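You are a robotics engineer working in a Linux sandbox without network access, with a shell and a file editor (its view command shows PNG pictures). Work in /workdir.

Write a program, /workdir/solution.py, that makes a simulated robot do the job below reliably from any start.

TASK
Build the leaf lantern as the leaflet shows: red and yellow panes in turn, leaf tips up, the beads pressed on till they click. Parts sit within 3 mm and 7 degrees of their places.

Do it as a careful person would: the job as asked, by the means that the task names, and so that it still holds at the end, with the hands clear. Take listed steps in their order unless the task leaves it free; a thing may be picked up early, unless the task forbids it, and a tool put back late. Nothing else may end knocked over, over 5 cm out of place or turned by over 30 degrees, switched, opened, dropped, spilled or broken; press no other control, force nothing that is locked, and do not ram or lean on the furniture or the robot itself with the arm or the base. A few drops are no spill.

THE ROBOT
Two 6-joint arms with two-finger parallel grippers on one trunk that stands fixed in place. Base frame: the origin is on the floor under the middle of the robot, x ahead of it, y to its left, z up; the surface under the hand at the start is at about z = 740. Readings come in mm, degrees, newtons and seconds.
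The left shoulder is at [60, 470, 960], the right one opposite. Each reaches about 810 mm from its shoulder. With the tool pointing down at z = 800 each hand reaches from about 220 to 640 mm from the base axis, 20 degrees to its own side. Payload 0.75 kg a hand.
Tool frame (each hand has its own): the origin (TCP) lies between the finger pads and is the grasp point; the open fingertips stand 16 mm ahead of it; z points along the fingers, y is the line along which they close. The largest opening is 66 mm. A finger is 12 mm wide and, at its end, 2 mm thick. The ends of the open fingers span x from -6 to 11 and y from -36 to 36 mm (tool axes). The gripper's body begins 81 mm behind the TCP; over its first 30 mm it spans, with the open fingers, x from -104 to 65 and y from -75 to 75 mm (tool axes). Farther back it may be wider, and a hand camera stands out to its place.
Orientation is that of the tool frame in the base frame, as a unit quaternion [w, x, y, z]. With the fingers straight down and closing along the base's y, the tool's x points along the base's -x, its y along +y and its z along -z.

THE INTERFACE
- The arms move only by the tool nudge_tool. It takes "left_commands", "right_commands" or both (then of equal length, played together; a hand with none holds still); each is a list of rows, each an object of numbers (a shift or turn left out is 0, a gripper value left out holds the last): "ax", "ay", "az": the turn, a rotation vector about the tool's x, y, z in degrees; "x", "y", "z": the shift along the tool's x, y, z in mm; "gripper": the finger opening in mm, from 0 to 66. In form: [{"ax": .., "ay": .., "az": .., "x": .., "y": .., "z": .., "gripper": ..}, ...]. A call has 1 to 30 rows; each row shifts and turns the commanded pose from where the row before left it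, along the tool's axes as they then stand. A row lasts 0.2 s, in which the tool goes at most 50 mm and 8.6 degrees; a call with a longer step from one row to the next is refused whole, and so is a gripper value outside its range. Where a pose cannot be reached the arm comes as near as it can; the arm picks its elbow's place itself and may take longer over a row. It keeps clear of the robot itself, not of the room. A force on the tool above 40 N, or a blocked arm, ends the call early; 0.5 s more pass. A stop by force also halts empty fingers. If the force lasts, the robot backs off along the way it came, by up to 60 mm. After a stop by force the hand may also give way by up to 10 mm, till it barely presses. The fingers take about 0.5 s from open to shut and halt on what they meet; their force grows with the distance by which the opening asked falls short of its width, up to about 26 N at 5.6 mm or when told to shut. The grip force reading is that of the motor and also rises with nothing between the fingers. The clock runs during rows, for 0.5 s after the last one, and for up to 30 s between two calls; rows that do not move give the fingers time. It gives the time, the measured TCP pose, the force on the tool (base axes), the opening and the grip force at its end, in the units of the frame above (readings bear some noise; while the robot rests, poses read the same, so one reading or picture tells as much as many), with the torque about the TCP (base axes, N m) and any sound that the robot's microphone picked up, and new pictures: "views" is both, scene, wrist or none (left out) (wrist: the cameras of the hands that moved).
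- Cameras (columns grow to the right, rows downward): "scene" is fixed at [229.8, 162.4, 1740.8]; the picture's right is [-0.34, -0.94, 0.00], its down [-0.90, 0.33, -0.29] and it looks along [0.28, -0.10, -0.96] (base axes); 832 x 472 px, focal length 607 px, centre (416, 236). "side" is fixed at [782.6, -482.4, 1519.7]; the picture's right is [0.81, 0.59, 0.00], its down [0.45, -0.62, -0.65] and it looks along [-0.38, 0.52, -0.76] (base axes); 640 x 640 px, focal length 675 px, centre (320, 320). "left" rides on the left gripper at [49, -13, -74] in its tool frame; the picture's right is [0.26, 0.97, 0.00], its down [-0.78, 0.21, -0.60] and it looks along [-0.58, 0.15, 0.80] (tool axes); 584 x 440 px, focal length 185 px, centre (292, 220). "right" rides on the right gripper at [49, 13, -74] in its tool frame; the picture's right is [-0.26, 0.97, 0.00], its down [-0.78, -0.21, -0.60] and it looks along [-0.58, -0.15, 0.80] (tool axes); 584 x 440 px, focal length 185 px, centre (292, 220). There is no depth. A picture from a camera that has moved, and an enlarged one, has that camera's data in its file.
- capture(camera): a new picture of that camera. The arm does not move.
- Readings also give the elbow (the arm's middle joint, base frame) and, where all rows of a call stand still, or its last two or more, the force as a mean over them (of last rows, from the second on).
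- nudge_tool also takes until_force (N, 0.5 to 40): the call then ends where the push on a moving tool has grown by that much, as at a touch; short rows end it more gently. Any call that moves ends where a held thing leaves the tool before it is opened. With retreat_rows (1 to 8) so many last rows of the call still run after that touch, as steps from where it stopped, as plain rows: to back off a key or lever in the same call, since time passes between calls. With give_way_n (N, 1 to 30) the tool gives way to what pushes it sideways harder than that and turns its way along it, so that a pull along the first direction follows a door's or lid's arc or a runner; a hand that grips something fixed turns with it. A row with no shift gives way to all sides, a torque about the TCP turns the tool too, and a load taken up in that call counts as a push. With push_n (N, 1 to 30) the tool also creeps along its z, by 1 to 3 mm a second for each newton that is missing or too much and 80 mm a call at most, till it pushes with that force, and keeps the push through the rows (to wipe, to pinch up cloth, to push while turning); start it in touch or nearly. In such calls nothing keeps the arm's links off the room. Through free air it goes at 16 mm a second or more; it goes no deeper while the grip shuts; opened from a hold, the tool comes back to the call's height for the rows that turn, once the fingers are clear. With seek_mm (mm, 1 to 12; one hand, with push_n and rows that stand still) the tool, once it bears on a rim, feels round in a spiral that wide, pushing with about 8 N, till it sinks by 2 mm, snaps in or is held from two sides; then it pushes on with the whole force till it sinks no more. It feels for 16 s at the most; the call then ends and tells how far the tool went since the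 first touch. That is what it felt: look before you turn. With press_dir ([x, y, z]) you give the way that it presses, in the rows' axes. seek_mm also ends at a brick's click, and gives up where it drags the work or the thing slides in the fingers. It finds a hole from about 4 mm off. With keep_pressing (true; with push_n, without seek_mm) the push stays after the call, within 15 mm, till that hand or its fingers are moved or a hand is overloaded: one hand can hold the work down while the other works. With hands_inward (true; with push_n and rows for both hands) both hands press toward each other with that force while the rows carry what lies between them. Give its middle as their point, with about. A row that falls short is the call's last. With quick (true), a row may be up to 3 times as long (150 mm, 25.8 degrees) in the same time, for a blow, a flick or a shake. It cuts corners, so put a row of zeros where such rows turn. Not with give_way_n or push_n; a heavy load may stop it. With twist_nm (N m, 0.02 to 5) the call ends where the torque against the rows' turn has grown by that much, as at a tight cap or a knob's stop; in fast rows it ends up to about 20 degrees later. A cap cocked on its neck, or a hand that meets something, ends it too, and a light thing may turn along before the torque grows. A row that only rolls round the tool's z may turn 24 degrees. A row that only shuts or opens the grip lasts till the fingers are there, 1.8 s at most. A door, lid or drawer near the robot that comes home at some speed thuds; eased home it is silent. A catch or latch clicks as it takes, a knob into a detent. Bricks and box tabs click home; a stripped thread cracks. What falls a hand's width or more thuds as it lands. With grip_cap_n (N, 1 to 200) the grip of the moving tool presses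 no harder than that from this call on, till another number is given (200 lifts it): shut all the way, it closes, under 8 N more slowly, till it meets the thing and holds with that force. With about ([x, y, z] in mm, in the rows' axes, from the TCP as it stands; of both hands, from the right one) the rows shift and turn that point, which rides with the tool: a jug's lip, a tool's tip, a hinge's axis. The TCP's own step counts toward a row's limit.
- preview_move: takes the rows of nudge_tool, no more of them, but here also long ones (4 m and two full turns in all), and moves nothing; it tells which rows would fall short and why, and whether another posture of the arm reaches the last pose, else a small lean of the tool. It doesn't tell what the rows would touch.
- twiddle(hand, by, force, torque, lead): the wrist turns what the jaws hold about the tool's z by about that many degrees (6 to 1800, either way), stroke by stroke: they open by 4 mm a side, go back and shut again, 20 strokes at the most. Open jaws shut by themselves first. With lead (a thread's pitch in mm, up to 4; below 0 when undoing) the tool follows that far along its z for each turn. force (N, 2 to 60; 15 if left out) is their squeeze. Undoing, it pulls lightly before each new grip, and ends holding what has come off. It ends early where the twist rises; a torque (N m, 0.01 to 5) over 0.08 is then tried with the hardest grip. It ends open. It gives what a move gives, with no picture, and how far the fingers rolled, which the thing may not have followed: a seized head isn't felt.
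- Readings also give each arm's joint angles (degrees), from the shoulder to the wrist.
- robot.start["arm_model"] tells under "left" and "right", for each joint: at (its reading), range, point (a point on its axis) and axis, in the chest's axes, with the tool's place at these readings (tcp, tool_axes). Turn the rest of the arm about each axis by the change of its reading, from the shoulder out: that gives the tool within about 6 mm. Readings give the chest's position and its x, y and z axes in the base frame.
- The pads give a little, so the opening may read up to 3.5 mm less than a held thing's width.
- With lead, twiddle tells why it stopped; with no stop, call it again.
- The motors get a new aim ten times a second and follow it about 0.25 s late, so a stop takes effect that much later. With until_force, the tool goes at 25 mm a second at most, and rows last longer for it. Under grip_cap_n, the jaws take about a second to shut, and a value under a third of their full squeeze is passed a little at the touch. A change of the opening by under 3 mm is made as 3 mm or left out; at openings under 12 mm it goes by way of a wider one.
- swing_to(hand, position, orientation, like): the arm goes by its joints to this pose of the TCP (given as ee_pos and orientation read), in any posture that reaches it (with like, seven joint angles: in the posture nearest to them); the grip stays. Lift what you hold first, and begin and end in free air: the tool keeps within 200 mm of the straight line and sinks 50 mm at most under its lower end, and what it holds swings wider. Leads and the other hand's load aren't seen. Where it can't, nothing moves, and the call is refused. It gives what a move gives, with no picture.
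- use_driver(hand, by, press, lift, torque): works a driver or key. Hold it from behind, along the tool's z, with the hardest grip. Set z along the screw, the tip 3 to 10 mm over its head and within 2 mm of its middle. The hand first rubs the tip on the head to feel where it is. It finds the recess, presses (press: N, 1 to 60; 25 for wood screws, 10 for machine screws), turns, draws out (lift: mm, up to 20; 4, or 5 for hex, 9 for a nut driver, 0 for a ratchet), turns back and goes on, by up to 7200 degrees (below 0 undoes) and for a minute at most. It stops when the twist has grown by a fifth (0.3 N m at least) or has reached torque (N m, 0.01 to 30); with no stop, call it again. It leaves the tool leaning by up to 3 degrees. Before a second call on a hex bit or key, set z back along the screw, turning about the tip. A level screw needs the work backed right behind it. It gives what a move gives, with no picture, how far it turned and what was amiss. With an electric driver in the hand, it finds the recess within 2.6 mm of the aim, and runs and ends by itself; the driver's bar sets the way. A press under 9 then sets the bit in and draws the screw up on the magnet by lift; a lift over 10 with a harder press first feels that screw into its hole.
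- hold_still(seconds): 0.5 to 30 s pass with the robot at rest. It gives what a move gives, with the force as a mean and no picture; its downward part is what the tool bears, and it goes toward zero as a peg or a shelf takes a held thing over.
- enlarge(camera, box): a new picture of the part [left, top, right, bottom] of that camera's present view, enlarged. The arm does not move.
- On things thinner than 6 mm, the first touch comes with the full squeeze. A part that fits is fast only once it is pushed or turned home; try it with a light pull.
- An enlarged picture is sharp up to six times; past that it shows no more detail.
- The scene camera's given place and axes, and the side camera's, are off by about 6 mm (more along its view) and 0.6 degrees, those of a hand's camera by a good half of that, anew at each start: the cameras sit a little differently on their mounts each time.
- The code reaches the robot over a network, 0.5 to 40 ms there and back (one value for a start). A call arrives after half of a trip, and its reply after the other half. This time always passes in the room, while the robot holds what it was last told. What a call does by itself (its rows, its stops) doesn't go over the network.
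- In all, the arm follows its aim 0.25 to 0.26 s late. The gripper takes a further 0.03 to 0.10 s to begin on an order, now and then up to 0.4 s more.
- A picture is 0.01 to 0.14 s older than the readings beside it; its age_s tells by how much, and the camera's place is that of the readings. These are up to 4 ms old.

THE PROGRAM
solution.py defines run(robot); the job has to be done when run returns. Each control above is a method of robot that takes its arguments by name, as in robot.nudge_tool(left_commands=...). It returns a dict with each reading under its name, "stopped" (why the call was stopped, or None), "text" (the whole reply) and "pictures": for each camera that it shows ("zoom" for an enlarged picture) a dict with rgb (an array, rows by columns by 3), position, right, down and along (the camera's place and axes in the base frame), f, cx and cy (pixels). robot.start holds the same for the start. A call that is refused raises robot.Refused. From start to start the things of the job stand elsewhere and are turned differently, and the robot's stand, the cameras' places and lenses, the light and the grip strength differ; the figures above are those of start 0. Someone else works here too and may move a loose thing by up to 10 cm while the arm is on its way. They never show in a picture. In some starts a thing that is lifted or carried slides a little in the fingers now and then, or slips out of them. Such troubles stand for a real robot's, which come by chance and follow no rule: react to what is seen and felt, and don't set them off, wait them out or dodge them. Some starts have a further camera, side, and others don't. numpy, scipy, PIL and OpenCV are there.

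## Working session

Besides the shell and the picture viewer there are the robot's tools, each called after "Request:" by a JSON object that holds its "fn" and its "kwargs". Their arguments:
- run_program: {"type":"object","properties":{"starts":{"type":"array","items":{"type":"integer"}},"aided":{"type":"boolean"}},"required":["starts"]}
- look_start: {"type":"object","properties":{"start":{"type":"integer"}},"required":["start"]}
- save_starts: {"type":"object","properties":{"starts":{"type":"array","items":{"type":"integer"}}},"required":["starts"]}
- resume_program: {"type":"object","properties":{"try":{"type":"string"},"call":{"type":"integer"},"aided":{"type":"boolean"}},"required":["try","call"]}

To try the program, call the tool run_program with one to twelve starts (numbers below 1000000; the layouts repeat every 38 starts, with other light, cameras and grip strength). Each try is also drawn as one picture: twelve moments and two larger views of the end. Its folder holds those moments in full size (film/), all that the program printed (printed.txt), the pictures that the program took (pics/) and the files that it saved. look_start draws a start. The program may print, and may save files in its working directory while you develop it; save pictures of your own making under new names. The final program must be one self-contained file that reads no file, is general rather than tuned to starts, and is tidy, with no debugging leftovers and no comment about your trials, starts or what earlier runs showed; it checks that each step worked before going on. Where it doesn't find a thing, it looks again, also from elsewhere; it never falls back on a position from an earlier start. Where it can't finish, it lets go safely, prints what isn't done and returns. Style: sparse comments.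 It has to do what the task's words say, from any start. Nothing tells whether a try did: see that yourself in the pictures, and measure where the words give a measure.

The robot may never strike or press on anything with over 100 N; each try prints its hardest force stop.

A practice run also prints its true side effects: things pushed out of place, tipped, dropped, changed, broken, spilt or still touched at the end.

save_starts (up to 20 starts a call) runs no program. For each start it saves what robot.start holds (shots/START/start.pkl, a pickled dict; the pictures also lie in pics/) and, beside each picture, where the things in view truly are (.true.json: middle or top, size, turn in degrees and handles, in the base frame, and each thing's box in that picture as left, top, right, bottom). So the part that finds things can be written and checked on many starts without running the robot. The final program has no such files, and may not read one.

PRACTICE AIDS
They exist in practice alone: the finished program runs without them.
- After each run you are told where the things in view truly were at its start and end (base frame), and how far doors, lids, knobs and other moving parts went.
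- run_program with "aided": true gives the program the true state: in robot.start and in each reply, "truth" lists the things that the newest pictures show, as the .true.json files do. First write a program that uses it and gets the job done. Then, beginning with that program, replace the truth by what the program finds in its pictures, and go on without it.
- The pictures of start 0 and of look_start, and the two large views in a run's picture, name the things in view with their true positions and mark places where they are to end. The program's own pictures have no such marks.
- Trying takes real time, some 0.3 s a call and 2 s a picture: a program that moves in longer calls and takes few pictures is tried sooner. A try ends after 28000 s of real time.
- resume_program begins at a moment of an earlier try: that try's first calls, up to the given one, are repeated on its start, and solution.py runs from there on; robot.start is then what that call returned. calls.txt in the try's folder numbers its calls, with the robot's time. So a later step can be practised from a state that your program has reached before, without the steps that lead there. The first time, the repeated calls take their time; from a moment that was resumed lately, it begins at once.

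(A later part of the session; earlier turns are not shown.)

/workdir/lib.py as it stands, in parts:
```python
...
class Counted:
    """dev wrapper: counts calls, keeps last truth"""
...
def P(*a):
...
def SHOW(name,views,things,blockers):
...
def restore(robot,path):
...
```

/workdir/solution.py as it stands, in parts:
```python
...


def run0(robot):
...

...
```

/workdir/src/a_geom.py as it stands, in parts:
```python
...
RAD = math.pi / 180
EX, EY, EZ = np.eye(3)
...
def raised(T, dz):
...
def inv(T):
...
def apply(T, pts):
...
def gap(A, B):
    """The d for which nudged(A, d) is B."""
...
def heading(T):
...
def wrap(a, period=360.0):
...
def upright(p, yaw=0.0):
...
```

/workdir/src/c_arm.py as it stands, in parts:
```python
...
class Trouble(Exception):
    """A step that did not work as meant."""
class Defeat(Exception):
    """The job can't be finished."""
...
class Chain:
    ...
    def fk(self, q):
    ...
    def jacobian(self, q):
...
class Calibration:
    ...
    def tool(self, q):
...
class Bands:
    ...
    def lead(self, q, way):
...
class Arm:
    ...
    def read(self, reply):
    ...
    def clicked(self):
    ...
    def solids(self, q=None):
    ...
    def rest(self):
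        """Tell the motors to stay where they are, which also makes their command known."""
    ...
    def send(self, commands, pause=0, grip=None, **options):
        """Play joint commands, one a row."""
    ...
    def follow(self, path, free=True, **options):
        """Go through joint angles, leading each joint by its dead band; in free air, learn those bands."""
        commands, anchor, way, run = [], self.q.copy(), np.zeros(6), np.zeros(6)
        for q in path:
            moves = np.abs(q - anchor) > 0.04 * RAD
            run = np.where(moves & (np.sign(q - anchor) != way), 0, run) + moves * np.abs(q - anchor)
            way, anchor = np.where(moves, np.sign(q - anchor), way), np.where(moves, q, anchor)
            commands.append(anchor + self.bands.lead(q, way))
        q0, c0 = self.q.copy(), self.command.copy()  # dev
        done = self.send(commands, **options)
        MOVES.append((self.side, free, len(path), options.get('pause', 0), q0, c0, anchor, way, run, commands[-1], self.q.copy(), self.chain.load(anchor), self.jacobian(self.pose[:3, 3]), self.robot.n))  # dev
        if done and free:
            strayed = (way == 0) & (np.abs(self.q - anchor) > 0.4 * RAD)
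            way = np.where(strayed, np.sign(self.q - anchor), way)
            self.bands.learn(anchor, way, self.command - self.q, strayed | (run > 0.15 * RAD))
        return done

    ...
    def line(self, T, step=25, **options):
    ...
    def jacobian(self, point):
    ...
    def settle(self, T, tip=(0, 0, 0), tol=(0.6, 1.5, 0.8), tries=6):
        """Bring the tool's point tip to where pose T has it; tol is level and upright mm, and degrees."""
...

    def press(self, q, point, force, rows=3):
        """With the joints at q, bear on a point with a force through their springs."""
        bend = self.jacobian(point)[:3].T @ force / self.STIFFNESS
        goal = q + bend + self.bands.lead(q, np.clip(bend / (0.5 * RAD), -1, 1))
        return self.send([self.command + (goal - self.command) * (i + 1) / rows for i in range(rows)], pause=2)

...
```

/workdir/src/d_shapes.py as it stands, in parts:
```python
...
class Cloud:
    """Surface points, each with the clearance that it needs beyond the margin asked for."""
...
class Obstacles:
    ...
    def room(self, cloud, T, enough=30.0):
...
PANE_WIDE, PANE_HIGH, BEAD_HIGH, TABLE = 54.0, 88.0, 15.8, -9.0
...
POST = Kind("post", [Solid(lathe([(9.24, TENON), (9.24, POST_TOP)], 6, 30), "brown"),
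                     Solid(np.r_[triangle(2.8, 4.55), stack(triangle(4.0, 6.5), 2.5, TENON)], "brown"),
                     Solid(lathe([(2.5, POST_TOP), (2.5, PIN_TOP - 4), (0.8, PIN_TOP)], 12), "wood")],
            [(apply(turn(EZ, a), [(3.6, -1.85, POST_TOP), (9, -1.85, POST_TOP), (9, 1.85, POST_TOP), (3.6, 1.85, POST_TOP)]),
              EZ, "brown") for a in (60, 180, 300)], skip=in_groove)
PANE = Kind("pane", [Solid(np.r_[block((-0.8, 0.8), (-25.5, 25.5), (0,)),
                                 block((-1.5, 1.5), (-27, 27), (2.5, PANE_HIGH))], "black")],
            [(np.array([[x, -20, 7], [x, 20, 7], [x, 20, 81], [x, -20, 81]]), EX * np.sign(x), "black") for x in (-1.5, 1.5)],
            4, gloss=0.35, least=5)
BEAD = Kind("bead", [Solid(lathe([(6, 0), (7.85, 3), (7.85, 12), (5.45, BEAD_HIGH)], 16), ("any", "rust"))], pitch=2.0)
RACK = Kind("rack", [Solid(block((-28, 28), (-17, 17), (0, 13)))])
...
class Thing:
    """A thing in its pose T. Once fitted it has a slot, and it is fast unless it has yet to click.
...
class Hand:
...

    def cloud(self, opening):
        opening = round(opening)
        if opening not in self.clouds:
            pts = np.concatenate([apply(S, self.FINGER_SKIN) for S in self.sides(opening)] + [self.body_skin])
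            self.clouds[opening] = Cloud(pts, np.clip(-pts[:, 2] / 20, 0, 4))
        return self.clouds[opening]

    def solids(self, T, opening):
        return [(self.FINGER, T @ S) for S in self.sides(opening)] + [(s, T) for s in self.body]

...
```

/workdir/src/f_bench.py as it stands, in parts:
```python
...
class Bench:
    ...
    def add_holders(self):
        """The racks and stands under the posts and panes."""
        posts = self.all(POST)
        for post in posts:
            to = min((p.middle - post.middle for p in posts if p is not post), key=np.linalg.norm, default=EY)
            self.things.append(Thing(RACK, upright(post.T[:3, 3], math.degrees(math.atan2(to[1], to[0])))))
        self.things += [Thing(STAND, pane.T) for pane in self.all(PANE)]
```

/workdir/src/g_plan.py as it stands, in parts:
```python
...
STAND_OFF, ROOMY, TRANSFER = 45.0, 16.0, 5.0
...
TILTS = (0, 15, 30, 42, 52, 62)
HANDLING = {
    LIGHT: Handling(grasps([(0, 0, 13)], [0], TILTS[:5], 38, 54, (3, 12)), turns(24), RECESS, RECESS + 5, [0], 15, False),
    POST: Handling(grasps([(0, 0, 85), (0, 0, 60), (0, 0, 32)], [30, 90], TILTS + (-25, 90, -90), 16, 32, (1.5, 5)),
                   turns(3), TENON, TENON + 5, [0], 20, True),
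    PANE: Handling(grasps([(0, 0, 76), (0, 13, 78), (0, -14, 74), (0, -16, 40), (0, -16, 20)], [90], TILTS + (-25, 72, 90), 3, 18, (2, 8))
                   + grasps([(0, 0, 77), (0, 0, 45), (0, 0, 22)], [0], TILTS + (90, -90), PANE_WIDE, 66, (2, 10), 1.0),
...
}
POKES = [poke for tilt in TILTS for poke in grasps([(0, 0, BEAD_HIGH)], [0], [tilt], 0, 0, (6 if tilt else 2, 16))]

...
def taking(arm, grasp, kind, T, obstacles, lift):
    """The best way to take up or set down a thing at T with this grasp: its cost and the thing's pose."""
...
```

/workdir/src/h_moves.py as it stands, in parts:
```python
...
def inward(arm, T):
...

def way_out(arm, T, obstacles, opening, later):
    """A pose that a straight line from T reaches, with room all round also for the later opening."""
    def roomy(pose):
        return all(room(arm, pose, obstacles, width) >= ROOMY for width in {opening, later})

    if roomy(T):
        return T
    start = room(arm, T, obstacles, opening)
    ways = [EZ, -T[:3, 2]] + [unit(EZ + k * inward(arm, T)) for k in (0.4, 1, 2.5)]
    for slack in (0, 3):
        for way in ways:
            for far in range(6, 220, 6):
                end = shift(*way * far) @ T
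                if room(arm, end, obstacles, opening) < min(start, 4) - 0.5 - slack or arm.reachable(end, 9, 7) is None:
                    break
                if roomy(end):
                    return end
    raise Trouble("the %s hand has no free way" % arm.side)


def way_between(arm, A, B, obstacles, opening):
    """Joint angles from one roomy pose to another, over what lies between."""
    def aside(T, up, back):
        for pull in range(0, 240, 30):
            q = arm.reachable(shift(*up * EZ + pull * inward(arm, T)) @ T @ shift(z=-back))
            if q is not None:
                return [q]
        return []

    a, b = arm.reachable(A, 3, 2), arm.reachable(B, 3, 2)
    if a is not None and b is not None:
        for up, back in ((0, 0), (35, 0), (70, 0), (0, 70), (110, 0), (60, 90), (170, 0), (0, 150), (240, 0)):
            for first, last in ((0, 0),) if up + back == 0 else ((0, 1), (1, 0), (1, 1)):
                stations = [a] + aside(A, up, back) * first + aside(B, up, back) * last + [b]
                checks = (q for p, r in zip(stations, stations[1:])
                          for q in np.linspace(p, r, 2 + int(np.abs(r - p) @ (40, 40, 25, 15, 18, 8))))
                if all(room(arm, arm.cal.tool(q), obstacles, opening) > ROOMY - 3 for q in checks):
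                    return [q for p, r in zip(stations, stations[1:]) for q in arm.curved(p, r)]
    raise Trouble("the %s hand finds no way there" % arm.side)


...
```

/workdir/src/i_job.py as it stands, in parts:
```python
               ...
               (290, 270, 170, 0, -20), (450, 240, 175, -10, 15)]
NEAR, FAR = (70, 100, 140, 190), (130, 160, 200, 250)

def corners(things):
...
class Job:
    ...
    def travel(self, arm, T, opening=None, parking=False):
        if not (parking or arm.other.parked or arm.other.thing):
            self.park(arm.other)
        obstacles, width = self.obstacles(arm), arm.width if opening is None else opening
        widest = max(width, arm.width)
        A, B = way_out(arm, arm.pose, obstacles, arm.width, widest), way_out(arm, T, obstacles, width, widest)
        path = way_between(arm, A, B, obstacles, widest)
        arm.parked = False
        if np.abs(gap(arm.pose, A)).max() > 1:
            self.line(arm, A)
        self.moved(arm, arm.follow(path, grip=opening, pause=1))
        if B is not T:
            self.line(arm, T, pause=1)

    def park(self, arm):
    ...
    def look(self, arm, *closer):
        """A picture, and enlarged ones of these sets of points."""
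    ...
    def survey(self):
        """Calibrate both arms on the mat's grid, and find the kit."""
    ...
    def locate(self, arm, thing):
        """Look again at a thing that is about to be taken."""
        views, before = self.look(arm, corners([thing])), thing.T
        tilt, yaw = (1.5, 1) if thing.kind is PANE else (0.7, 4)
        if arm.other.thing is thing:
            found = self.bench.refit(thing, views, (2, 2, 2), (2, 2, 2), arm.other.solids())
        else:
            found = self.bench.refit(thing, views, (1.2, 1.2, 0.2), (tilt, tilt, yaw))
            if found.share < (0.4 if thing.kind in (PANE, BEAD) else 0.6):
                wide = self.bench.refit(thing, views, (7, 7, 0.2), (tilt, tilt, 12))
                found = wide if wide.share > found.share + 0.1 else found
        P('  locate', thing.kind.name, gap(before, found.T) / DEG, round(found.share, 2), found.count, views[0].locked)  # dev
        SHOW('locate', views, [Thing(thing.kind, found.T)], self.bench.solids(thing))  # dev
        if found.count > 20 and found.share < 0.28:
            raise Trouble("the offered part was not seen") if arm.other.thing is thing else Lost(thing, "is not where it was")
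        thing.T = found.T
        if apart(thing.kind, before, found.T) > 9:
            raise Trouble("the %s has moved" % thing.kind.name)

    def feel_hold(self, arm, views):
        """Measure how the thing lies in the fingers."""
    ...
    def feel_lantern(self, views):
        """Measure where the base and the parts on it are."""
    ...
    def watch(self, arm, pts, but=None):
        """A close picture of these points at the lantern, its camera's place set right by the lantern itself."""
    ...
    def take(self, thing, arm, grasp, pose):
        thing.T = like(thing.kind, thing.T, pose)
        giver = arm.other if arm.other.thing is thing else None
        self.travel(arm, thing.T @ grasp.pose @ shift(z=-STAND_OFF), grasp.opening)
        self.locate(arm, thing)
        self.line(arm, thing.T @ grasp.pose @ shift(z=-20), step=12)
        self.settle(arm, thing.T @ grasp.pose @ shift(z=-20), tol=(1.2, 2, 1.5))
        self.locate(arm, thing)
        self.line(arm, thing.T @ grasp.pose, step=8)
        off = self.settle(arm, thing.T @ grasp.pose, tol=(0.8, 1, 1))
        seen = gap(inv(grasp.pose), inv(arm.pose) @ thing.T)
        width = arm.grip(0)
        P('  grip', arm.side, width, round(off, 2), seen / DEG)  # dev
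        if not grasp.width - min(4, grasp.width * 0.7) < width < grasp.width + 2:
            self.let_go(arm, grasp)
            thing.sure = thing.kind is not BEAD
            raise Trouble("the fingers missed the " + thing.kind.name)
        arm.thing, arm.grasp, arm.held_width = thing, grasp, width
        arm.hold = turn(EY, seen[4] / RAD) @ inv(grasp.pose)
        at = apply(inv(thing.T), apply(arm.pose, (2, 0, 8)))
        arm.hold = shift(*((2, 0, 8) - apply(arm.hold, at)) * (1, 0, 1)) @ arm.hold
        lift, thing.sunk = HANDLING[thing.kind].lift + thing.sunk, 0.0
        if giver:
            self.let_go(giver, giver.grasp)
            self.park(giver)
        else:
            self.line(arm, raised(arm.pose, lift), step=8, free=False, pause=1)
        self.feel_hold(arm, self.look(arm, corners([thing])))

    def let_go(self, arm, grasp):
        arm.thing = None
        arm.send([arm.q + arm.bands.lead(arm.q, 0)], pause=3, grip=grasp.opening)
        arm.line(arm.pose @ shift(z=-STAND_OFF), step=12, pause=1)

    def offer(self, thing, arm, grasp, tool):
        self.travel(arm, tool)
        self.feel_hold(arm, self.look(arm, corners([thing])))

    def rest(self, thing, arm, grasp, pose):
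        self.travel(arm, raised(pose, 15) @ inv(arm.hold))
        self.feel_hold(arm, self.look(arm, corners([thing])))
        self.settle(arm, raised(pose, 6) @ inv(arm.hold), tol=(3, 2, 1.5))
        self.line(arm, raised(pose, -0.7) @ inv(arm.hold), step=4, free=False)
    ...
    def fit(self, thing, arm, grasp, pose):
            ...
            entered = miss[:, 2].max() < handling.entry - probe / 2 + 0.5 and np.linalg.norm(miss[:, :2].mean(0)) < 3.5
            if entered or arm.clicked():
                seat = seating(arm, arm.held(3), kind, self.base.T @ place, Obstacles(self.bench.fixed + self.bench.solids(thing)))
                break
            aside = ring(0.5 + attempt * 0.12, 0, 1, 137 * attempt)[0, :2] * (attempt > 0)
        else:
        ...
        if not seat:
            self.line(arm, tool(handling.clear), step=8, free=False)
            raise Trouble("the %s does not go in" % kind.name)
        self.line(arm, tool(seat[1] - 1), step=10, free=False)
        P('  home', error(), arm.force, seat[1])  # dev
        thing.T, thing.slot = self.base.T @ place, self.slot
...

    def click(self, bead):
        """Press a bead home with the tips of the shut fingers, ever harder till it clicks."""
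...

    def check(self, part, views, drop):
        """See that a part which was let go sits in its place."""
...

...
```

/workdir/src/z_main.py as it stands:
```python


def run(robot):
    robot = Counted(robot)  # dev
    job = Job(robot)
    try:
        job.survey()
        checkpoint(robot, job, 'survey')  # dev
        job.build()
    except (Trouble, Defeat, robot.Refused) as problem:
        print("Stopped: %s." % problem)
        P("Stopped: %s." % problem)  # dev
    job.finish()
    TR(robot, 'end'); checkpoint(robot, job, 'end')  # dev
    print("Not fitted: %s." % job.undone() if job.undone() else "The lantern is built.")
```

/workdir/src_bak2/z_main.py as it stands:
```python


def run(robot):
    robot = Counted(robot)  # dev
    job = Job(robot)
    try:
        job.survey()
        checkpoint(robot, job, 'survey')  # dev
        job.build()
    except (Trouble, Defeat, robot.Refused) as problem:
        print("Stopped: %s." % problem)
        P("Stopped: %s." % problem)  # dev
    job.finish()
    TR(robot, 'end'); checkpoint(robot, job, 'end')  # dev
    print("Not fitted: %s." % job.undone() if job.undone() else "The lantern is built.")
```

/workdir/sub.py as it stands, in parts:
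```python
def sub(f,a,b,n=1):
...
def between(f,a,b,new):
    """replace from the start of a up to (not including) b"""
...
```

```bash
cd /workdir; rm -rf src_bak3; cp -r src src_bak3; cat sub.py; cat > e1.py <<'E'
from sub import *
# openings
between('src/d_shapes.py','    def cloud(self, opening):','    def solids(self, T, opening):','''    def cloud(self, openings):
        """The hand's skin at one opening, or at all between two."""
        least, most = key = round(np.min(openings)), round(np.max(openings))
        if key not in self.clouds:
            sides = [S for opening in np.linspace(least, most, math.ceil((most - least) / 25) + 1) for S in self.sides(opening)]
            pts = np.concatenate([apply(S, self.FINGER_SKIN) for S in sides] + [self.body_skin])
            self.clouds[key] = Cloud(pts, np.clip(-pts[:, 2] / 20, 0, 4))
        return self.clouds[key]

''')
between('src/h_moves.py','def way_out(','    start = room(','''def way_out(arm, T, obstacles, opening, later):
    """A pose that a straight line from T reaches, with room all round for the fingers to go to the later opening."""
    def roomy(pose):
        return room(arm, pose, obstacles, (opening, later)) >= ROOMY

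    if roomy(T):
        return T
''')
sub('src/h_moves.py','def way_between(arm, A, B, obstacles, opening):','def way_between(arm, A, B, obstacles, openings):')
sub('src/h_moves.py','obstacles, opening) > ROOMY - 3','obstacles, openings) > ROOMY - 3')
sub('src/i_job.py','''        widest = max(width, arm.width)
        A, B = way_out(arm, arm.pose, obstacles, arm.width, widest), way_out(arm, T, obstacles, width, widest)
        path = way_between(arm, A, B, obstacles, widest)
''','''        A, B = way_out(arm, arm.pose, obstacles, arm.width, width), way_out(arm, T, obstacles, width, arm.width)
        path = way_between(arm, A, B, obstacles, (arm.width, width))
''')
# not arriving
sub('src/c_arm.py','''        if done and free:
            strayed''','''        if done and free and np.linalg.norm(gap(self.chain.fk(anchor), self.chain.fk(self.q))[:3]) > 18:
            P('  SHORT', gap(self.chain.fk(anchor), self.chain.fk(self.q)) / DEG)  # dev
            self.rest()
            return False
        if done and free:
            strayed''')
# post heading
sub('src/f_bench.py','''        """The racks and stands under the posts and panes."""''','''        """The racks and stands under the posts and panes. A rack's sockets lie square to its row."""''')
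sub('src/f_bench.py','''            self.things.append(Thing(RACK, upright(post.T[:3, 3], math.degrees(math.atan2(to[1], to[0])))))
''','''            row, own = math.degrees(math.atan2(to[1], to[0])), heading(post.T)
            post.T = post.origin = upright(post.T[:3, 3], own - wrap(own - row, 30))
            self.things.append(Thing(RACK, upright(post.T[:3, 3], row)))
''')
sub('src/i_job.py','''        tilt, yaw = (1.5, 1) if thing.kind is PANE else (0.7, 4)
''','''        tilt, yaw = {PANE: (1.5, 1), POST: (0.7, 0.1)}.get(thing.kind, (0.7, 4))
''')
sub('src/i_job.py','(tilt, tilt, 12))','(tilt, tilt, 3 * yaw))')
# staged lift
sub('src/i_job.py','''        lift, thing.sunk = HANDLING[thing.kind].lift + thing.sunk, 0.0
        if giver:
            self.let_go(giver, giver.grasp)
            self.park(giver)
        else:
            self.line(arm, raised(arm.pose, lift), step=8, free=False, pause=1)
        self.feel_hold(arm, self.look(arm, corners([thing])))
''','''        if giver:
            self.let_go(giver, giver.grasp)
            self.park(giver)
        else:
            self.draw(arm, raised(arm.pose, HANDLING[thing.kind].lift + thing.sunk))
        self.feel_hold(arm, self.look(arm, corners([thing])))

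    def draw(self, arm, T):
        """Rise to T by short stages, so that a thing which binds in its seat takes nothing along."""
        start, stalls = arm.pose, 0
        while (left := T[2, 3] - arm.pose[2, 3]) > 3:
            self.line(arm, raised(T, min(7 + 3 * stalls - left, 3 + 2 * stalls)), step=8, free=False)
            stalls += T[2, 3] - arm.pose[2, 3] > left - 1
            P('  draw', gap(T, arm.pose) / DEG, stalls)  # dev
            if stalls > 2:
                self.line(arm, start, step=8, free=False)
                self.let_go(arm, arm.grasp)
                raise Trouble("a part binds in its seat")
        arm.thing.sunk = 0.0
''')
sub('src/i_job.py','''            self.line(arm, tool(handling.clear), step=8, free=False)
            raise Trouble("the %s does not go in" % kind.name)
        self.line(arm, tool(seat[1] - 1), step=10, free=False)
''','''            thing.sunk = probe
            self.draw(arm, tool(handling.clear))
            raise Trouble("the %s does not go in" % kind.name)
        self.line(arm, tool(seat[1] - 1), step=10, free=False)
        if kind is BEAD and not seat[1]:
            self.press(arm, tool(0), apply(arm.hold, kind.middle))
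''')
between('src/i_job.py','    def click(self, bead):','    def check(self, part, views, drop):','''    def press(self, arm, home, tip):
        """Press ever harder, swaying so that the bead comes upright on its pin, till it clicks or the fingers slip."""
        q, point, out, side = arm.q, apply(home, tip), -inward(arm, home), 0
        for force, sway in PRESSES:
            if arm.clicked() or apply(arm.pose, tip)[2] < point[2] - 3:
                break
            if not arm.press(q, point, out * (side + sway) - EZ * force):
                break
            side += 0.7 * (arm.force @ out + sway - 3)
            P('  press', force, sway, apply(arm.pose, tip) - point, round(arm.force @ out, 1), round(arm.force[2], 1), round(side, 1), arm.heard)  # dev

    def click(self, bead):
        """Press a bead home with the tips of the shut fingers."""
        obstacles = Obstacles(self.bench.fixed + self.bench.solids(bead))
        ways = [(found[0] + 3 * poke.cost + arm.parked + self.failures["click", arm, poke.name], arm, poke, found[1])
                for arm in self.arms for poke in POKES if (found := taking(arm, poke, BEAD, bead.T, obstacles, 20))]
        if not ways or self.failures["click"] > 5:
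            raise Defeat("a bead could not be pressed home")
        _, arm, poke, pose = min(ways, key=lambda way: way[0])
        self.failures.update(["click", ("click", arm, poke.name)])
        place, tip = inv(self.base.T) @ pose @ poke.pose, apply(inv(poke.pose), (0, 0, BEAD_HIGH))
        P('click', arm.side, poke.name)  # dev
        self.travel(arm, raised(self.base.T @ place, 20), 0)
        self.feel_lantern(self.look(arm, corners([bead]) - (0, 0, 8)))
        home = self.base.T @ place
        self.line(arm, raised(home, 7), step=6)
        off = self.settle(arm, raised(home, 5), tip, (0.6, 1.5, 2))
        P('  over', round(off, 2), apply(arm.pose, tip) - apply(home, tip))  # dev
        self.line(arm, raised(home, 1), step=4, free=False)
        self.press(arm, home, tip)
        SHOW('pressed', self.look(arm, corners([bead])), [bead], []); TR(arm.robot)  # dev
        self.line(arm, raised(home, 20), step=6, free=False, pause=1)
        bead.fast = arm.clicked()
        if not bead.fast:
            self.check(bead, self.watch(arm, corners([bead]) - (0, 0, 8), bead), 0)

''')
sub('src/i_job.py','NEAR, FAR = ','PRESSES = [(force, 0) for force in (3, 6, 9, 12)] + [(force, sway) for force in (15, 20) for sway in (0, -5, 5, 0)]\nNEAR, FAR = ')
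sub('src/g_plan.py','POKES = [poke for tilt in TILTS for','POKES = [poke for tilt in TILTS[:4] for')
between('src/c_arm.py','    def press(self, q, point, force, rows=3):','        return self.send([self.command + (goal','''    def press(self, q, point, force, rows=2):
        """With the joints at q and about to go down, bear on a point with a force through their springs."""
        J = self.jacobian(point)
        way = np.clip(np.linalg.lstsq(J, np.r_[-EZ, 0, 0, 0], rcond=None)[0] / (0.05 * RAD), -1, 1)
        goal = q + J[:3].T @ force / self.STIFFNESS + self.bands.lead(q, 0.6 * way)
''')
E
python3 e1.py; grep -n "def wrap" -A4 src/a_geom.py; cat build.py; cat dev.py | head -30
```

```text
def sub(f,a,b,n=1):
    p='/workdir/src/'+f; s=open(p).read(); assert s.count(a)==n,(f,s.count(a),a); open(p,'w').write(s.replace(a,b))
def between(f,a,b,new):
    """replace from the start of a up to (not including) b"""
    p='/workdir/src/'+f; s=open(p).read(); assert s.count(a)==1,(f,s.count(a),a); i=s.index(a); j=s.index(b,i) if b else len(s); open(p,'w').write(s[:i]+new+s[j:])
82:def wrap(a, period=360.0):
83-    return (a + period / 2) % period - period / 2
84-
85-
86-def upright(p, yaw=0.0):
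import glob,sys,re,shutil,os
mode=sys.argv[1] if len(sys.argv)>1 else ''
if mode=='dev':
    s="import sys; sys.path.insert(0,'/workdir')\nfrom lib import *\n"+open('src/z_main.py').read()
    s=s.replace('def run(robot):','def run0(robot):')+"""
def run(robot):
    import traceback
    try: run0(robot)
    except Exception: P(traceback.format_exc()); print('CRASH',traceback.format_exc()[-300:])
"""
else:
    s=''.join(l for f in sorted(glob.glob('src/[a-z]_*.py')) for l in open(f) if not l.rstrip().endswith('# dev'))
open('solution.py','w').write(s); compile(s,'solution.py','exec'); print(len(s.splitlines()),'lines')
import numpy as np, pickle, time
from scipy.spatial.transform import Rotation as Rot
np.set_printoptions(precision=2, suppress=True, linewidth=170)
def pose(r,h):
    q=r[h+'_orientation']; T=np.eye(4); T[:3,:3]=Rot.from_quat([q[1],q[2],q[3],q[0]]).as_matrix(); T[:3,3]=r[h+'_ee_pos']; return T
def down(p,yaw=0,tilt=0):
    T=np.eye(4); T[:3,:3]=Rot.from_euler('z',yaw,degrees=True).as_matrix()@np.diag([-1.,1,-1])@Rot.from_euler('y',tilt,degrees=True).as_matrix(); T[:3,3]=p; return T
def rows(A,B,step=40,ang=8,n=None):
    d=B[:3,3]-A[:3,3]; rv=Rot.from_matrix(A[:3,:3].T@B[:3,:3]).as_rotvec(degrees=True)
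    n=n or max(1,int(np.ceil(max(np.linalg.norm(d)/step,np.linalg.norm(rv)/ang))))
    out=[];R=A[:3,:3]
    for i in range(n):
        s=R.T@d/n
        out.append(dict(x=float(s[0]),y=float(s[1]),z=float(s[2]),ax=float(rv[0]/n),ay=float(rv[1]/n),az=float(rv[2]/n)))
        R=R@Rot.from_rotvec(rv/n,degrees=True).as_matrix()
    return out
def err(A,B):
    return np.r_[B[:3,3]-A[:3,3],Rot.from_matrix(B[:3,:3]@A[:3,:3].T).as_rotvec(degrees=True)]
exec(open('/workdir/src/a_geom.py').read()+open('/workdir/src/b_view.py').read())
J6=[0,1,3,4,5,6]
class Kin:
    def __init__(s,st,h):
        m=st['arm_model'][h]; c=np.array([0,0,960.])
        s.q0=np.array(m['at'])[J6]*RAD; s.ax=unit(np.array(m['axis'])[J6]); s.pt=np.array(m['point'])[J6]+c
        u,_,vt=np.linalg.svd(np.array(m['tool_axes']).T); s.T0=frame(u@vt,np.array(m['tcp'])+c)
    def fk(s,q,jac=False):
        T=np.eye(4); A=[];P=[]
        for a,p,d in zip(s.ax,s.pt,q-s.q0):
            A.append(T[:3,:3]@a);P.append(apply(T,p)); R=rot(a*d); T=T@frame(R,p-R@p)
        T=T@s.T0Traceback (most recent call last):
  File "/workdir/e1.py", line 3, in <module>
    between('src/d_shapes.py','    def cloud(self, opening):','    def solids(self, T, opening):','''    def cloud(self, openings):
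    ~~~~~~~^^^^^^^^^^^^^^^^^^^^^^^^^^^^^^^^^^^^^^^^^^^^^^^^^^^^^^^^^^^^^^^^^^^^^^^^^^^^^^^^^^^^^^^^^^^^^^^^^^^^^^^^^^^^^^^^^^^^^^^^
            """The hand's skin at one opening, or at all between two."""
            ^^^^^^^^^^^^^^^^^^^^^^^^^^^^^^^^^^^^^^^^^^^^^^^^^^^^^^^^^^^^
    ...<6 lines>...
    
    
    ''')
    ^^^^
  File "/workdir/sub.py", line 5, in between
    p='/workdir/src/'+f; s=open(p).read(); assert s.count(a)==1,(f,s.count(a),a); i=s.index(a); j=s.index(b,i) if b else len(s); open(p,'w').write(s[:i]+new+s[j:])
                           ~~~~^^^
FileNotFoundError: [Errno 2] No such file or directory: '/workdir/src/src/d_shapes.py'
```

```bash
cd /workdir; sed -i "s#'src/#'#g" e1.py; python3 e1.py && cat > build.py <<'E'
import glob,sys,re,shutil,os
mode=sys.argv[1] if len(sys.argv)>1 else ''
if mode in('dev','resume'):
    s="import sys; sys.path.insert(0,'/workdir')\nfrom lib import *\n"+open('src/z_main.py').read()
    if mode=='resume':
        s=s.replace('Counted(robot)','Counted(robot,%d)'%int(sys.argv[3])).replace('Job(robot)',"restore(robot,'/workdir/runs/%s/ck_%04d.pkl')"%(sys.argv[2],int(sys.argv[3]))).replace('job.survey()',sys.argv[4] if len(sys.argv)>4 else 'pass')
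    s=s.replace('def run(robot):','def run0(robot):')+"""
def run(robot):
    import traceback
    try: run0(robot)
    except Exception: P(traceback.format_exc()); print('CRASH',traceback.format_exc()[-300:])
"""
else:
    s=''.join(l for f in sorted(glob.glob('src/[a-z]_*.py')) for l in open(f) if not l.rstrip().endswith('# dev'))
open('solution.py','w').write(s); compile(s,'solution.py','exec'); print(len(s.splitlines()),'lines')
E
python3 build.py dev; cat t6.py; grep -n "cloud(" src/*.py | cut -c1-150
```

```text
22 lines
# offline planning check over base positions
from lib import *
class FakeRobot: n=0
def setup(s,dx,dy):
    L,R,truth=restore(FakeRobot(),'runs/016_start%d/ck_0036.pkl'%s)
    for a in (L,R): a.hand=Hand(a.side); a.bands=Bands(); a.grasp=None; a.cal.x[12:14]+=(-dx,-dy)
    B=Bench(loadviews('runs/016_start%d'%s),L.trunk()); K={k.name:k for k in (BASE,POST,ROOF,LIGHT,PANE,BEAD)}
    B.things=[Thing(K[n],T,c) for n,T,c in pickle.load(open('runs/016_start%d/things.pkl'%s,'rb'))]
    for p in B.all(POST): p.T=upright(p.T[:3,3],90)
    B.add_holders(); job=Job.__new__(Job); job.arms=(L,R); job.bench=B; job.base=B.all(BASE)[0]; job.failures=collections.Counter()
    return job
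def brief(steps): return '>'.join('%s%s%d'%(st.arm.side[0].upper(),'e' if st.grasp.width>50 else '',round(math.degrees(math.asin(-np.clip((st.T@st.grasp.pose)[2,0],-1,1))))) for st in steps if st.verb=='take' )
def sim(s,dx,dy,flip=0,kinds=None):
    job=setup(s,dx,dy); job.costs={}; B=job.bench; out=[]
    if flip:
        for i,b in enumerate(B.all(BEAD)): b.T=shift(*b.middle)@(OVER if i%2 else turn(EZ,i*50)@ON_SIDE)@shift(z=-BEAD_HIGH/2)
    for kind in SLOTS:
        t0=time.time()
        if kind is PANE:
            job.lay_out(); print(np.array([[job.costs[p,k] for k in range(6)] for p in B.all(PANE)]).round(0),[(p.colour,p.T[:2,3].round()) for p in B.all(PANE)],job.colours,time.time()-t0)
        if kind is BEAD and not flip: break
        while job.open_slots(kind) and [t for t in B.all(kind) if t.slot is None]:
            k=job.next_slot(kind); G=job.base.T@SLOTS[kind][k]
            loose=[t for t in B.all(kind,job.colours[k] if kind is PANE else None) if t.slot is None]
            try: th,steps,c=job.plan(loose,kind,k)
            except TypeError: out.append('%s%d:NONE'%(kind.name[:4],k)); loose[0].T=G; loose[0].slot=k; continue
            th.T=G; th.slot=k
            out.append('%s%d:'%(kind.name[:4],k)+brief(steps)+'=%.0f'%c+'!'*steps[0].grasp.slack)
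        out.append('(%.0fs)'%(time.time()-t0))
    print(np.round(job.base.T[:2,3]-job.arms[0].cal.x[12:14]),' '.join(out),flush=True)
if __name__=='__main__':
    for a in sys.argv[1:]: sim(*map(int,a.split(',')))
src/d_shapes.py:209:    def cloud(self, openings):
src/g_plan.py:72:        least = obstacles.room(arm.hand.cloud(opening), T, least)
src/g_plan.py:117:        room = hand.room(taker.hand.cloud(grasp.opening), across, 24)
src/g_plan.py:118:        if room < 12 or hand.room(taker.hand.cloud(grasp.opening), across @ shift(z=-25), 24) < 12:
src/h_moves.py:9:    least = obstacles.room(arm.hand.cloud(opening), T, enough)
src/i_job.py:570:        pts, ways = np.r_[arm.hand.cloud(grasp.opening).pts, apply(arm.hold, thing.kind.points)], []
```

Request:
{"fn": "run_program", "kwargs": {"starts": [38,49,53,40,43,51,44,50], "aided": true}}

```text
start 38: the program ran to its end; ended at 633 s after 575 calls; force stops 0; side effects: none; picture: runs/026_start38/film.png
truly, at the start (base frame, mm): lantern base middle [532.0, 90.0, 763.0], turned -90.0 degrees; electric tea light middle [388.0, 157.0, 768.0], turned -38.0 degrees; grooved post middle [542.0, 370.0, 809.0], turned -90.0 degrees; grooved post middle [542.0, 315.0, 809.0], turned -90.0 degrees; grooved post middle [542.0, 260.0, 809.0], turned -90.0 degrees; grooved post middle [622.0, 370.0, 809.0], turned -90.0 degrees; grooved post middle [622.0, 315.0, 809.0], turned -90.0 degrees; grooved post middle [622.0, 260.0, 809.0], turned -90.0 degrees; red leaf pane middle [513.0, -55.0, 793.0], turned -90.0 degrees; yellow leaf pane middle [618.0, -55.0, 793.0], turned -90.0 degrees; red leaf pane middle [513.0, -140.0, 793.0], turned -90.0 degrees; yellow leaf pane middle [618.0, -140.0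, 793.0], turned -90.0 degrees; red leaf pane middle [513.0, -225.0, 793.0], turned -90.0 degrees; yellow leaf pane middle [618.0, -225.0, 793.0], turned -90.0 degrees; lantern roof middle [394.0, 308.0, 764.0], turned 81.0 degrees; wooden bead middle [578.0, -216.0, 757.0], turned 69.0 degrees
truly, at the end (base frame, mm): lantern base middle [532.0, 90.0, 763.0], turned -90.0 degrees; electric tea light middle [532.0, 90.0, 791.0], turned 22.0 degrees; grooved post middle [585.0, 59.0, 824.0], turned -30.0 degrees; grooved post middle [531.0, 152.0, 824.0], turned -150.0 degrees; grooved post middle [478.0, 121.0, 824.0], turned -89.0 degrees; grooved post middle [532.0, 28.0, 824.0], turned -91.0 degrees; grooved post middle [478.0, 59.0, 824.0], turned -150.0 degrees; grooved post middle [585.0, 122.0, 824.0], turned -90.0 degrees; red leaf pane middle [558.0, 137.0, 822.0], turned -30.0 degrees; yellow leaf pane middle [618.0, -55.0, 793.0], turned -90.0 degrees; red leaf pane middle [478.0, 90.0, 822.0], turned -90.0 degrees; yellow leaf pane middle [505.0, 44.0, 822.0], turned -31.0 degrees; red leaf pane middle [559.0, 44.0, 822.0], turned -150.0 degrees; yellow leaf pane middle [585.0, 91.0, 822.0], turned -91.0 degrees; lantern roof middle [394.0, 308.0, 764.0], turned 81.0 degrees; wooden bead middle [578.0, -216.0, 757.0], turned 69.0 degrees
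Stopped: the hands have no way to fit a pane.
Not fitted: 1 x pane, 1 x roof, 6 x bead.

start 49: the program ran to its end; ended at 1223 s after 1071 calls; force stops 0; side effects: none; picture: runs/026_start49/film.png
truly, at the start (base frame, mm): lantern base middle [482.0, 90.0, 763.0], turned -90.0 degrees; electric tea light middle [313.0, 61.0, 768.0], turned -109.0 degrees; grooved post middle [492.0, 370.0, 809.0], turned -90.0 degrees; grooved post middle [492.0, 315.0, 809.0], turned -90.0 degrees; grooved post middle [492.0, 260.0, 809.0], turned -90.0 degrees; grooved post middle [572.0, 370.0, 809.0], turned -90.0 degrees; grooved post middle [572.0, 315.0, 809.0], turned -90.0 degrees; grooved post middle [572.0, 260.0, 809.0], turned -90.0 degrees; red leaf pane middle [463.0, -55.0, 793.0], turned -90.0 degrees; yellow leaf pane middle [568.0, -55.0, 793.0], turned -90.0 degrees; red leaf pane middle [463.0, -140.0, 793.0], turned -90.0 degrees; yellow leaf pane middle [568.0, -140.0, 793.0], turned -90.0 degrees; red leaf pane middle [463.0, -225.0, 793.0], turned -90.0 degrees; yellow leaf pane middle [568.0, -225.0, 793.0], turned -90.0 degrees; lantern roof middle [337.0, 263.0, 764.0], turned 177.0 degrees; wooden bead middle [259.0, -150.0, 748.0], turned -15.0 degrees
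truly, at the end (base frame, mm): lantern base middle [481.0, 91.0, 763.0], turned -90.0 degrees; electric tea light middle [481.0, 90.0, 791.0], turned -94.0 degrees; grooved post middle [480.0, 153.0, 824.0], turned -150.0 degrees; grooved post middle [427.0, 60.0, 824.0], turned -150.0 degrees; grooved post middle [427.0, 122.0, 824.0], turned -89.0 degrees; grooved post middle [535.0, 60.0, 824.0], turned -150.0 degrees; grooved post middle [535.0, 122.0, 824.0], turned -90.0 degrees; grooved post middle [482.0, 29.0, 824.0], turned -90.0 degrees; red leaf pane middle [535.0, 91.0, 822.0], turned -90.0 degrees; yellow leaf pane middle [427.0, 91.0, 822.0], turned -90.0 degrees; red leaf pane middle [455.0, 44.0, 822.0], turned -30.0 degrees; yellow leaf pane middle [508.0, 138.0, 822.0], turned -29.0 degrees; red leaf pane middle [453.0, 137.0, 822.0], turned -150.0 degrees; yellow leaf pane middle [508.0, 44.0, 822.0], turned -150.0 degrees; lantern roof middle [481.0, 91.0, 884.0], turned 151.0 degrees; wooden bead middle [427.0, 122.0, 882.0], turned -43.0 degrees
The lantern is built.

start 53: the program ran to its end; ended at 1387 s after 1208 calls; force stops 0; side effects: none; picture: runs/026_start53/film.png
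truly, at the start (base frame, mm): lantern base middle [482.0, 190.0, 763.0], turned -90.0 degrees; electric tea light middle [334.0, 115.0, 768.0], turned 98.0 degrees; grooved post middle [492.0, 470.0, 809.0], turned -90.0 degrees; grooved post middle [492.0, 415.0, 809.0], turned -90.0 degrees; grooved post middle [492.0, 360.0, 809.0], turned -90.0 degrees; grooved post middle [572.0, 470.0, 809.0], turned -90.0 degrees; grooved post middle [572.0, 415.0, 809.0], turned -90.0 degrees; grooved post middle [572.0, 360.0, 809.0], turned -90.0 degrees; red leaf pane middle [463.0, 45.0, 793.0], turned -90.0 degrees; yellow leaf pane middle [568.0, 45.0, 793.0], turned -90.0 degrees; red leaf pane middle [463.0, -40.0, 793.0], turned -90.0 degrees; yellow leaf pane middle [568.0, -40.0, 793.0], turned -90.0 degrees; red leaf pane middle [463.0, -125.0, 793.0], turned -90.0 degrees; yellow leaf pane middle [568.0, -125.0, 793.0], turned -90.0 degrees; lantern roof middle [377.0, 410.0, 764.0], turned -90.0 degrees; wooden bead middle [430.0, -130.0, 757.0], turned 82.0 degrees
truly, at the end (base frame, mm): lantern base middle [482.0, 191.0, 763.0], turned -90.0 degrees; electric tea light middle [481.0, 191.0, 791.0], turned 112.0 degrees; grooved post middle [428.0, 222.0, 824.0], turned -90.0 degrees; grooved post middle [482.0, 253.0, 824.0], turned -150.0 degrees; grooved post middle [428.0, 160.0, 824.0], turned -151.0 degrees; grooved post middle [535.0, 159.0, 824.0], turned -149.0 degrees; grooved post middle [536.0, 221.0, 824.0], turned -90.0 degrees; grooved post middle [482.0, 129.0, 824.0], turned -90.0 degrees; red leaf pane middle [508.0, 237.0, 822.0], turned -30.0 degrees; yellow leaf pane middle [536.0, 190.0, 822.0], turned -91.0 degrees; red leaf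 pane middle [509.0, 144.0, 822.0], turned 30.0 degrees; yellow leaf pane middle [455.0, 144.0, 822.0], turned -30.0 degrees; red leaf pane middle [428.0, 191.0, 822.0], turned -90.0 degrees; yellow leaf pane middle [455.0, 237.0, 822.0], turned 30.0 degrees; lantern roof middle [482.0, 191.0, 884.0], turned -90.0 degrees; wooden bead middle [536.0, 221.0, 882.0], turned 17.0 degrees
The lantern is built.

start 40: the program ran to its end; ended at 594 s after 550 calls; force stops 0; side effects: none; picture: runs/026_start40/film.png
truly, at the start (base frame, mm): lantern base middle [482.0, 140.0, 763.0], turned -90.0 degrees; electric tea light middle [350.0, 74.0, 768.0], turned -34.0 degrees; grooved post middle [492.0, 420.0, 809.0], turned -90.0 degrees; grooved post middle [492.0, 365.0, 809.0], turned -90.0 degrees; grooved post middle [492.0, 310.0, 809.0], turned -90.0 degrees; grooved post middle [572.0, 420.0, 809.0], turned -90.0 degrees; grooved post middle [572.0, 365.0, 809.0], turned -90.0 degrees; grooved post middle [572.0, 310.0, 809.0], turned -90.0 degrees; red leaf pane middle [463.0, -5.0, 793.0], turned -90.0 degrees; yellow leaf pane middle [568.0, -5.0, 793.0], turned -90.0 degrees; red leaf pane middle [463.0, -90.0, 793.0], turned -90.0 degrees; yellow leaf pane middle [568.0, -90.0, 793.0], turned -90.0 degrees; red leaf pane middle [463.0, -175.0, 793.0], turned -90.0 degrees; yellow leaf pane middle [568.0, -175.0, 793.0], turned -90.0 degrees; lantern roof middle [377.0, 360.0, 764.0], turned -90.0 degrees; wooden bead middle [495.0, -73.0, 757.0], turned -22.0 degrees
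truly, at the end (base frame, mm): lantern base middle [482.0, 140.0, 763.0], turned -91.0 degrees; electric tea light middle [482.0, 140.0, 791.0], turned -5.0 degrees; grooved post middle [537.0, 170.0, 824.0], turned -90.0 degrees; grooved post middle [429.0, 172.0, 824.0], turned -91.0 degrees; grooved post middle [428.0, 110.0, 824.0], turned -151.0 degrees; grooved post middle [536.0, 108.0, 824.0], turned -151.0 degrees; grooved post middle [483.0, 202.0, 824.0], turned -150.0 degrees; grooved post middle [481.0, 78.0, 824.0], turned -91.0 degrees; red leaf pane middle [537.0, 138.0, 822.0], turned -91.0 degrees; yellow leaf pane middle [568.0, -5.0, 793.0], turned -90.0 degrees; red leaf pane middle [457.0, 187.0, 822.0], turned 29.0 degrees; yellow leaf pane middle [429.0, 140.0, 822.0], turned -91.0 degrees; red leaf pane middle [455.0, 94.0, 822.0], turned -31.0 degrees; yellow leaf pane middle [509.0, 93.0, 822.0], turned -152.0 degrees; lantern roof middle [377.0, 360.0, 764.0], turned -90.0 degrees; wooden bead middle [495.0, -73.0, 757.0], turned -22.0 degrees
Stopped: the hands have no way to fit a pane.
Not fitted: 1 x pane, 1 x roof, 6 x bead.

start 43: the program ran to its end; ended at 1387 s after 1216 calls; force stops 0; side effects: none; picture: runs/026_start43/film.png
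truly, at the start (base frame, mm): lantern base middle [482.0, -10.0, 763.0], turned -90.0 degrees; electric tea light middle [315.0, -27.0, 768.0], turned -148.0 degrees; grooved post middle [492.0, 270.0, 809.0], turned -90.0 degrees; grooved post middle [492.0, 215.0, 809.0], turned -90.0 degrees; grooved post middle [492.0, 160.0, 809.0], turned -90.0 degrees; grooved post middle [572.0, 270.0, 809.0], turned -90.0 degrees; grooved post middle [572.0, 215.0, 809.0], turned -90.0 degrees; grooved post middle [572.0, 160.0, 809.0], turned -90.0 degrees; red leaf pane middle [463.0, -155.0, 793.0], turned -90.0 degrees; yellow leaf pane middle [568.0, -155.0, 793.0], turned -90.0 degrees; red leaf pane middle [463.0, -240.0, 793.0], turned -90.0 degrees; yellow leaf pane middle [568.0, -240.0, 793.0], turned -90.0 degrees; red leaf pane middle [463.0, -325.0, 793.0], turned -90.0 degrees; yellow leaf pane middle [568.0, -325.0, 793.0], turned -90.0 degrees; lantern roof middle [377.0, 210.0, 764.0], turned -90.0 degrees; wooden bead middle [311.0, -324.0, 757.0], turned -146.0 degrees
truly, at the end (base frame, mm): lantern base middle [481.0, -10.0, 763.0], turned -89.0 degrees; electric tea light middle [481.0, -10.0, 791.0], turned -161.0 degrees; grooved post middle [428.0, -42.0, 824.0], turned -149.0 degrees; grooved post middle [427.0, 20.0, 824.0], turned -89.0 degrees; grooved post middle [535.0, -41.0, 824.0], turned 90.0 degrees; grooved post middle [535.0, 21.0, 824.0], turned -89.0 degrees; grooved post middle [482.0, -73.0, 824.0], turned -89.0 degrees; grooved post middle [480.0, 51.0, 824.0], turned -150.0 degrees; red leaf pane middle [455.0, -57.0, 822.0], turned 151.0 degrees; yellow leaf pane middle [507.0, 36.0, 822.0], turned -29.0 degrees;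 red leaf pane middle [454.0, 35.0, 822.0], turned 31.0 degrees; yellow leaf pane middle [428.0, -11.0, 822.0], turned -90.0 degrees; red leaf pane middle [535.0, -10.0, 822.0], turned -90.0 degrees; yellow leaf pane middle [509.0, -57.0, 822.0], turned -149.0 degrees; lantern roof middle [481.0, -11.0, 883.0], turned 31.0 degrees; wooden bead middle [480.0, 51.0, 882.0], turned 27.0 degrees
The lantern is built.

start 51: the program ran to its end; ended at 1238 s after 1090 calls; force stops 0; side effects: none; picture: runs/026_start51/film.png
truly, at the start (base frame, mm): lantern base middle [432.0, -10.0, 763.0], turned -90.0 degrees; electric tea light middle [302.0, -106.0, 768.0], turned -17.0 degrees; grooved post middle [442.0, 270.0, 809.0], turned -90.0 degrees; grooved post middle [442.0, 215.0, 809.0], turned -90.0 degrees; grooved post middle [442.0, 160.0, 809.0], turned -90.0 degrees; grooved post middle [522.0, 270.0, 809.0], turned -90.0 degrees; grooved post middle [522.0, 215.0, 809.0], turned -90.0 degrees; grooved post middle [522.0, 160.0, 809.0], turned -90.0 degrees; red leaf pane middle [413.0, -155.0, 793.0], turned -90.0 degrees; yellow leaf pane middle [518.0, -155.0, 793.0], turned -90.0 degrees; red leaf pane middle [413.0, -240.0, 793.0], turned -90.0 degrees; yellow leaf pane middle [518.0, -240.0, 793.0], turned -90.0 degrees; red leaf pane middle [413.0, -325.0, 793.0], turned -90.0 degrees; yellow leaf pane middle [518.0, -325.0, 793.0], turned -90.0 degrees; lantern roof middle [284.0, 185.0, 764.0], turned -121.0 degrees; wooden bead middle [548.0, -314.0, 757.0], turned -11.0 degrees
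truly, at the end (base frame, mm): lantern base middle [432.0, -10.0, 763.0], turned -90.0 degrees; electric tea light middle [432.0, -10.0, 791.0], turned -16.0 degrees; grooved post middle [378.0, 20.0, 824.0], turned -90.0 degrees; grooved post middle [486.0, -41.0, 824.0], turned -150.0 degrees; grooved post middle [485.0, 21.0, 824.0], turned -90.0 degrees; grooved post middle [432.0, 51.0, 824.0], turned -150.0 degrees; grooved post middle [432.0, -73.0, 824.0], turned -90.0 degrees; grooved post middle [378.0, -42.0, 824.0], turned -150.0 degrees; red leaf pane middle [404.0, 36.0, 822.0], turned -150.0 degrees; yellow leaf pane middle [458.0, 36.0, 822.0], turned -30.0 degrees; red leaf pane middle [404.0, -57.0, 822.0], turned 150.0 degrees; yellow leaf pane middle [458.0, -57.0, 822.0], turned -150.0 degrees; red leaf pane middle [485.0, -11.0, 822.0], turned 90.0 degrees; yellow leaf pane middle [378.0, -11.0, 822.0], turned -90.0 degrees; lantern roof middle [432.0, -10.0, 883.0], turned -30.0 degrees; wooden bead middle [486.0, -41.0, 882.0], turned 35.0 degrees
The lantern is built.

start 44: the program ran to its end; ended at 1393 s after 1272 calls; force stops 0; side effects: none; picture: runs/026_start44/film.png
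truly, at the start (base frame, mm): lantern base middle [482.0, 140.0, 763.0], turned -90.0 degrees; electric tea light middle [341.0, 106.0, 768.0], turned 147.0 degrees; grooved post middle [492.0, 420.0, 809.0], turned -90.0 degrees; grooved post middle [492.0, 365.0, 809.0], turned -90.0 degrees; grooved post middle [492.0, 310.0, 809.0], turned -90.0 degrees; grooved post middle [572.0, 420.0, 809.0], turned -90.0 degrees; grooved post middle [572.0, 365.0, 809.0], turned -90.0 degrees; grooved post middle [572.0, 310.0, 809.0], turned -90.0 degrees; red leaf pane middle [463.0, -5.0, 793.0], turned -90.0 degrees; yellow leaf pane middle [568.0, -5.0, 793.0], turned -90.0 degrees; red leaf pane middle [463.0, -90.0, 793.0], turned -90.0 degrees; yellow leaf pane middle [568.0, -90.0, 793.0], turned -90.0 degrees; red leaf pane middle [463.0, -175.0, 793.0], turned -90.0 degrees; yellow leaf pane middle [568.0, -175.0, 793.0], turned -90.0 degrees; lantern roof middle [334.0, 361.0, 764.0], turned -69.0 degrees; wooden bead middle [378.0, -163.0, 757.0], turned 67.0 degrees
truly, at the end (base frame, mm): lantern base middle [482.0, 140.0, 763.0], turned -90.0 degrees; electric tea light middle [482.0, 140.0, 791.0], turned 162.0 degrees; grooved post middle [535.0, 171.0, 824.0], turned -90.0 degrees; grooved post middle [481.0, 202.0, 824.0], turned -150.0 degrees; grooved post middle [428.0, 171.0, 824.0], turned -90.0 degrees; grooved post middle [535.0, 109.0, 824.0], turned -150.0 degrees; grooved post middle [482.0, 78.0, 824.0], turned -90.0 degrees; grooved post middle [428.0, 109.0, 824.0], turned -149.0 degrees; red leaf pane middle [535.0, 140.0, 822.0], turned -90.0 degrees; yellow leaf pane middle [428.0, 140.0, 822.0], turned -90.0 degrees; red leaf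 pane middle [454.0, 187.0, 822.0], turned 30.0 degrees; yellow leaf pane middle [508.0, 186.0, 822.0], turned -30.0 degrees; red leaf pane middle [455.0, 93.0, 822.0], turned -30.0 degrees; yellow leaf pane middle [508.0, 93.0, 822.0], turned -150.0 degrees; lantern roof middle [482.0, 140.0, 883.0], turned -90.0 degrees; wooden bead middle [535.0, 171.0, 882.0], turned 35.0 degrees
The lantern is built.

start 50: the program ran to its end; ended at 1125 s after 1018 calls; force stops 0; side effects: none; picture: runs/026_start50/film.png
truly, at the start (base frame, mm): lantern base middle [432.0, 40.0, 763.0], turned -90.0 degrees; electric tea light middle [290.0, 133.0, 768.0], turned 29.0 degrees; grooved post middle [442.0, 320.0, 809.0], turned -90.0 degrees; grooved post middle [442.0, 265.0, 809.0], turned -90.0 degrees; grooved post middle [442.0, 210.0, 809.0], turned -90.0 degrees; grooved post middle [522.0, 320.0, 809.0], turned -90.0 degrees; grooved post middle [522.0, 265.0, 809.0], turned -90.0 degrees; grooved post middle [522.0, 210.0, 809.0], turned -90.0 degrees; red leaf pane middle [413.0, -105.0, 793.0], turned -90.0 degrees; yellow leaf pane middle [518.0, -105.0, 793.0], turned -90.0 degrees; red leaf pane middle [413.0, -190.0, 793.0], turned -90.0 degrees; yellow leaf pane middle [518.0, -190.0, 793.0], turned -90.0 degrees; red leaf pane middle [413.0, -275.0, 793.0], turned -90.0 degrees; yellow leaf pane middle [518.0, -275.0, 793.0], turned -90.0 degrees; lantern roof middle [292.0, 280.0, 764.0], turned 47.0 degrees; wooden bead middle [548.0, -230.0, 757.0], turned -147.0 degrees
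truly, at the end (base frame, mm): lantern base middle [431.0, 41.0, 763.0], turned -90.0 degrees; electric tea light middle [431.0, 41.0, 791.0], turned 44.0 degrees; grooved post middle [377.0, 10.0, 824.0], turned -150.0 degrees; grooved post middle [378.0, 72.0, 824.0], turned -90.0 degrees; grooved post middle [431.0, -21.0, 824.0], turned -90.0 degrees; grooved post middle [485.0, 9.0, 824.0], turned -150.0 degrees; grooved post middle [431.0, 103.0, 824.0], turned -151.0 degrees; grooved post middle [485.0, 72.0, 824.0], turned -90.0 degrees; red leaf pane middle [459.0, 87.0, 822.0], turned -30.0 degrees; yellow leaf pane middle [404.0, 88.0, 822.0], turned -150.0 degrees; red leaf pane middle [378.0, 41.0, 822.0], turned -91.0 degrees; yellow leaf pane middle [404.0, -5.0, 822.0], turned -30.0 degrees; red leaf pane middle [458.0, -6.0, 822.0], turned -150.0 degrees; yellow leaf pane middle [485.0, 40.0, 822.0], turned -90.0 degrees; lantern roof middle [431.0, 41.0, 883.0], turned 30.0 degrees; wooden bead middle [431.0, -21.0, 882.0], turned -129.0 degrees
The lantern is built.
```

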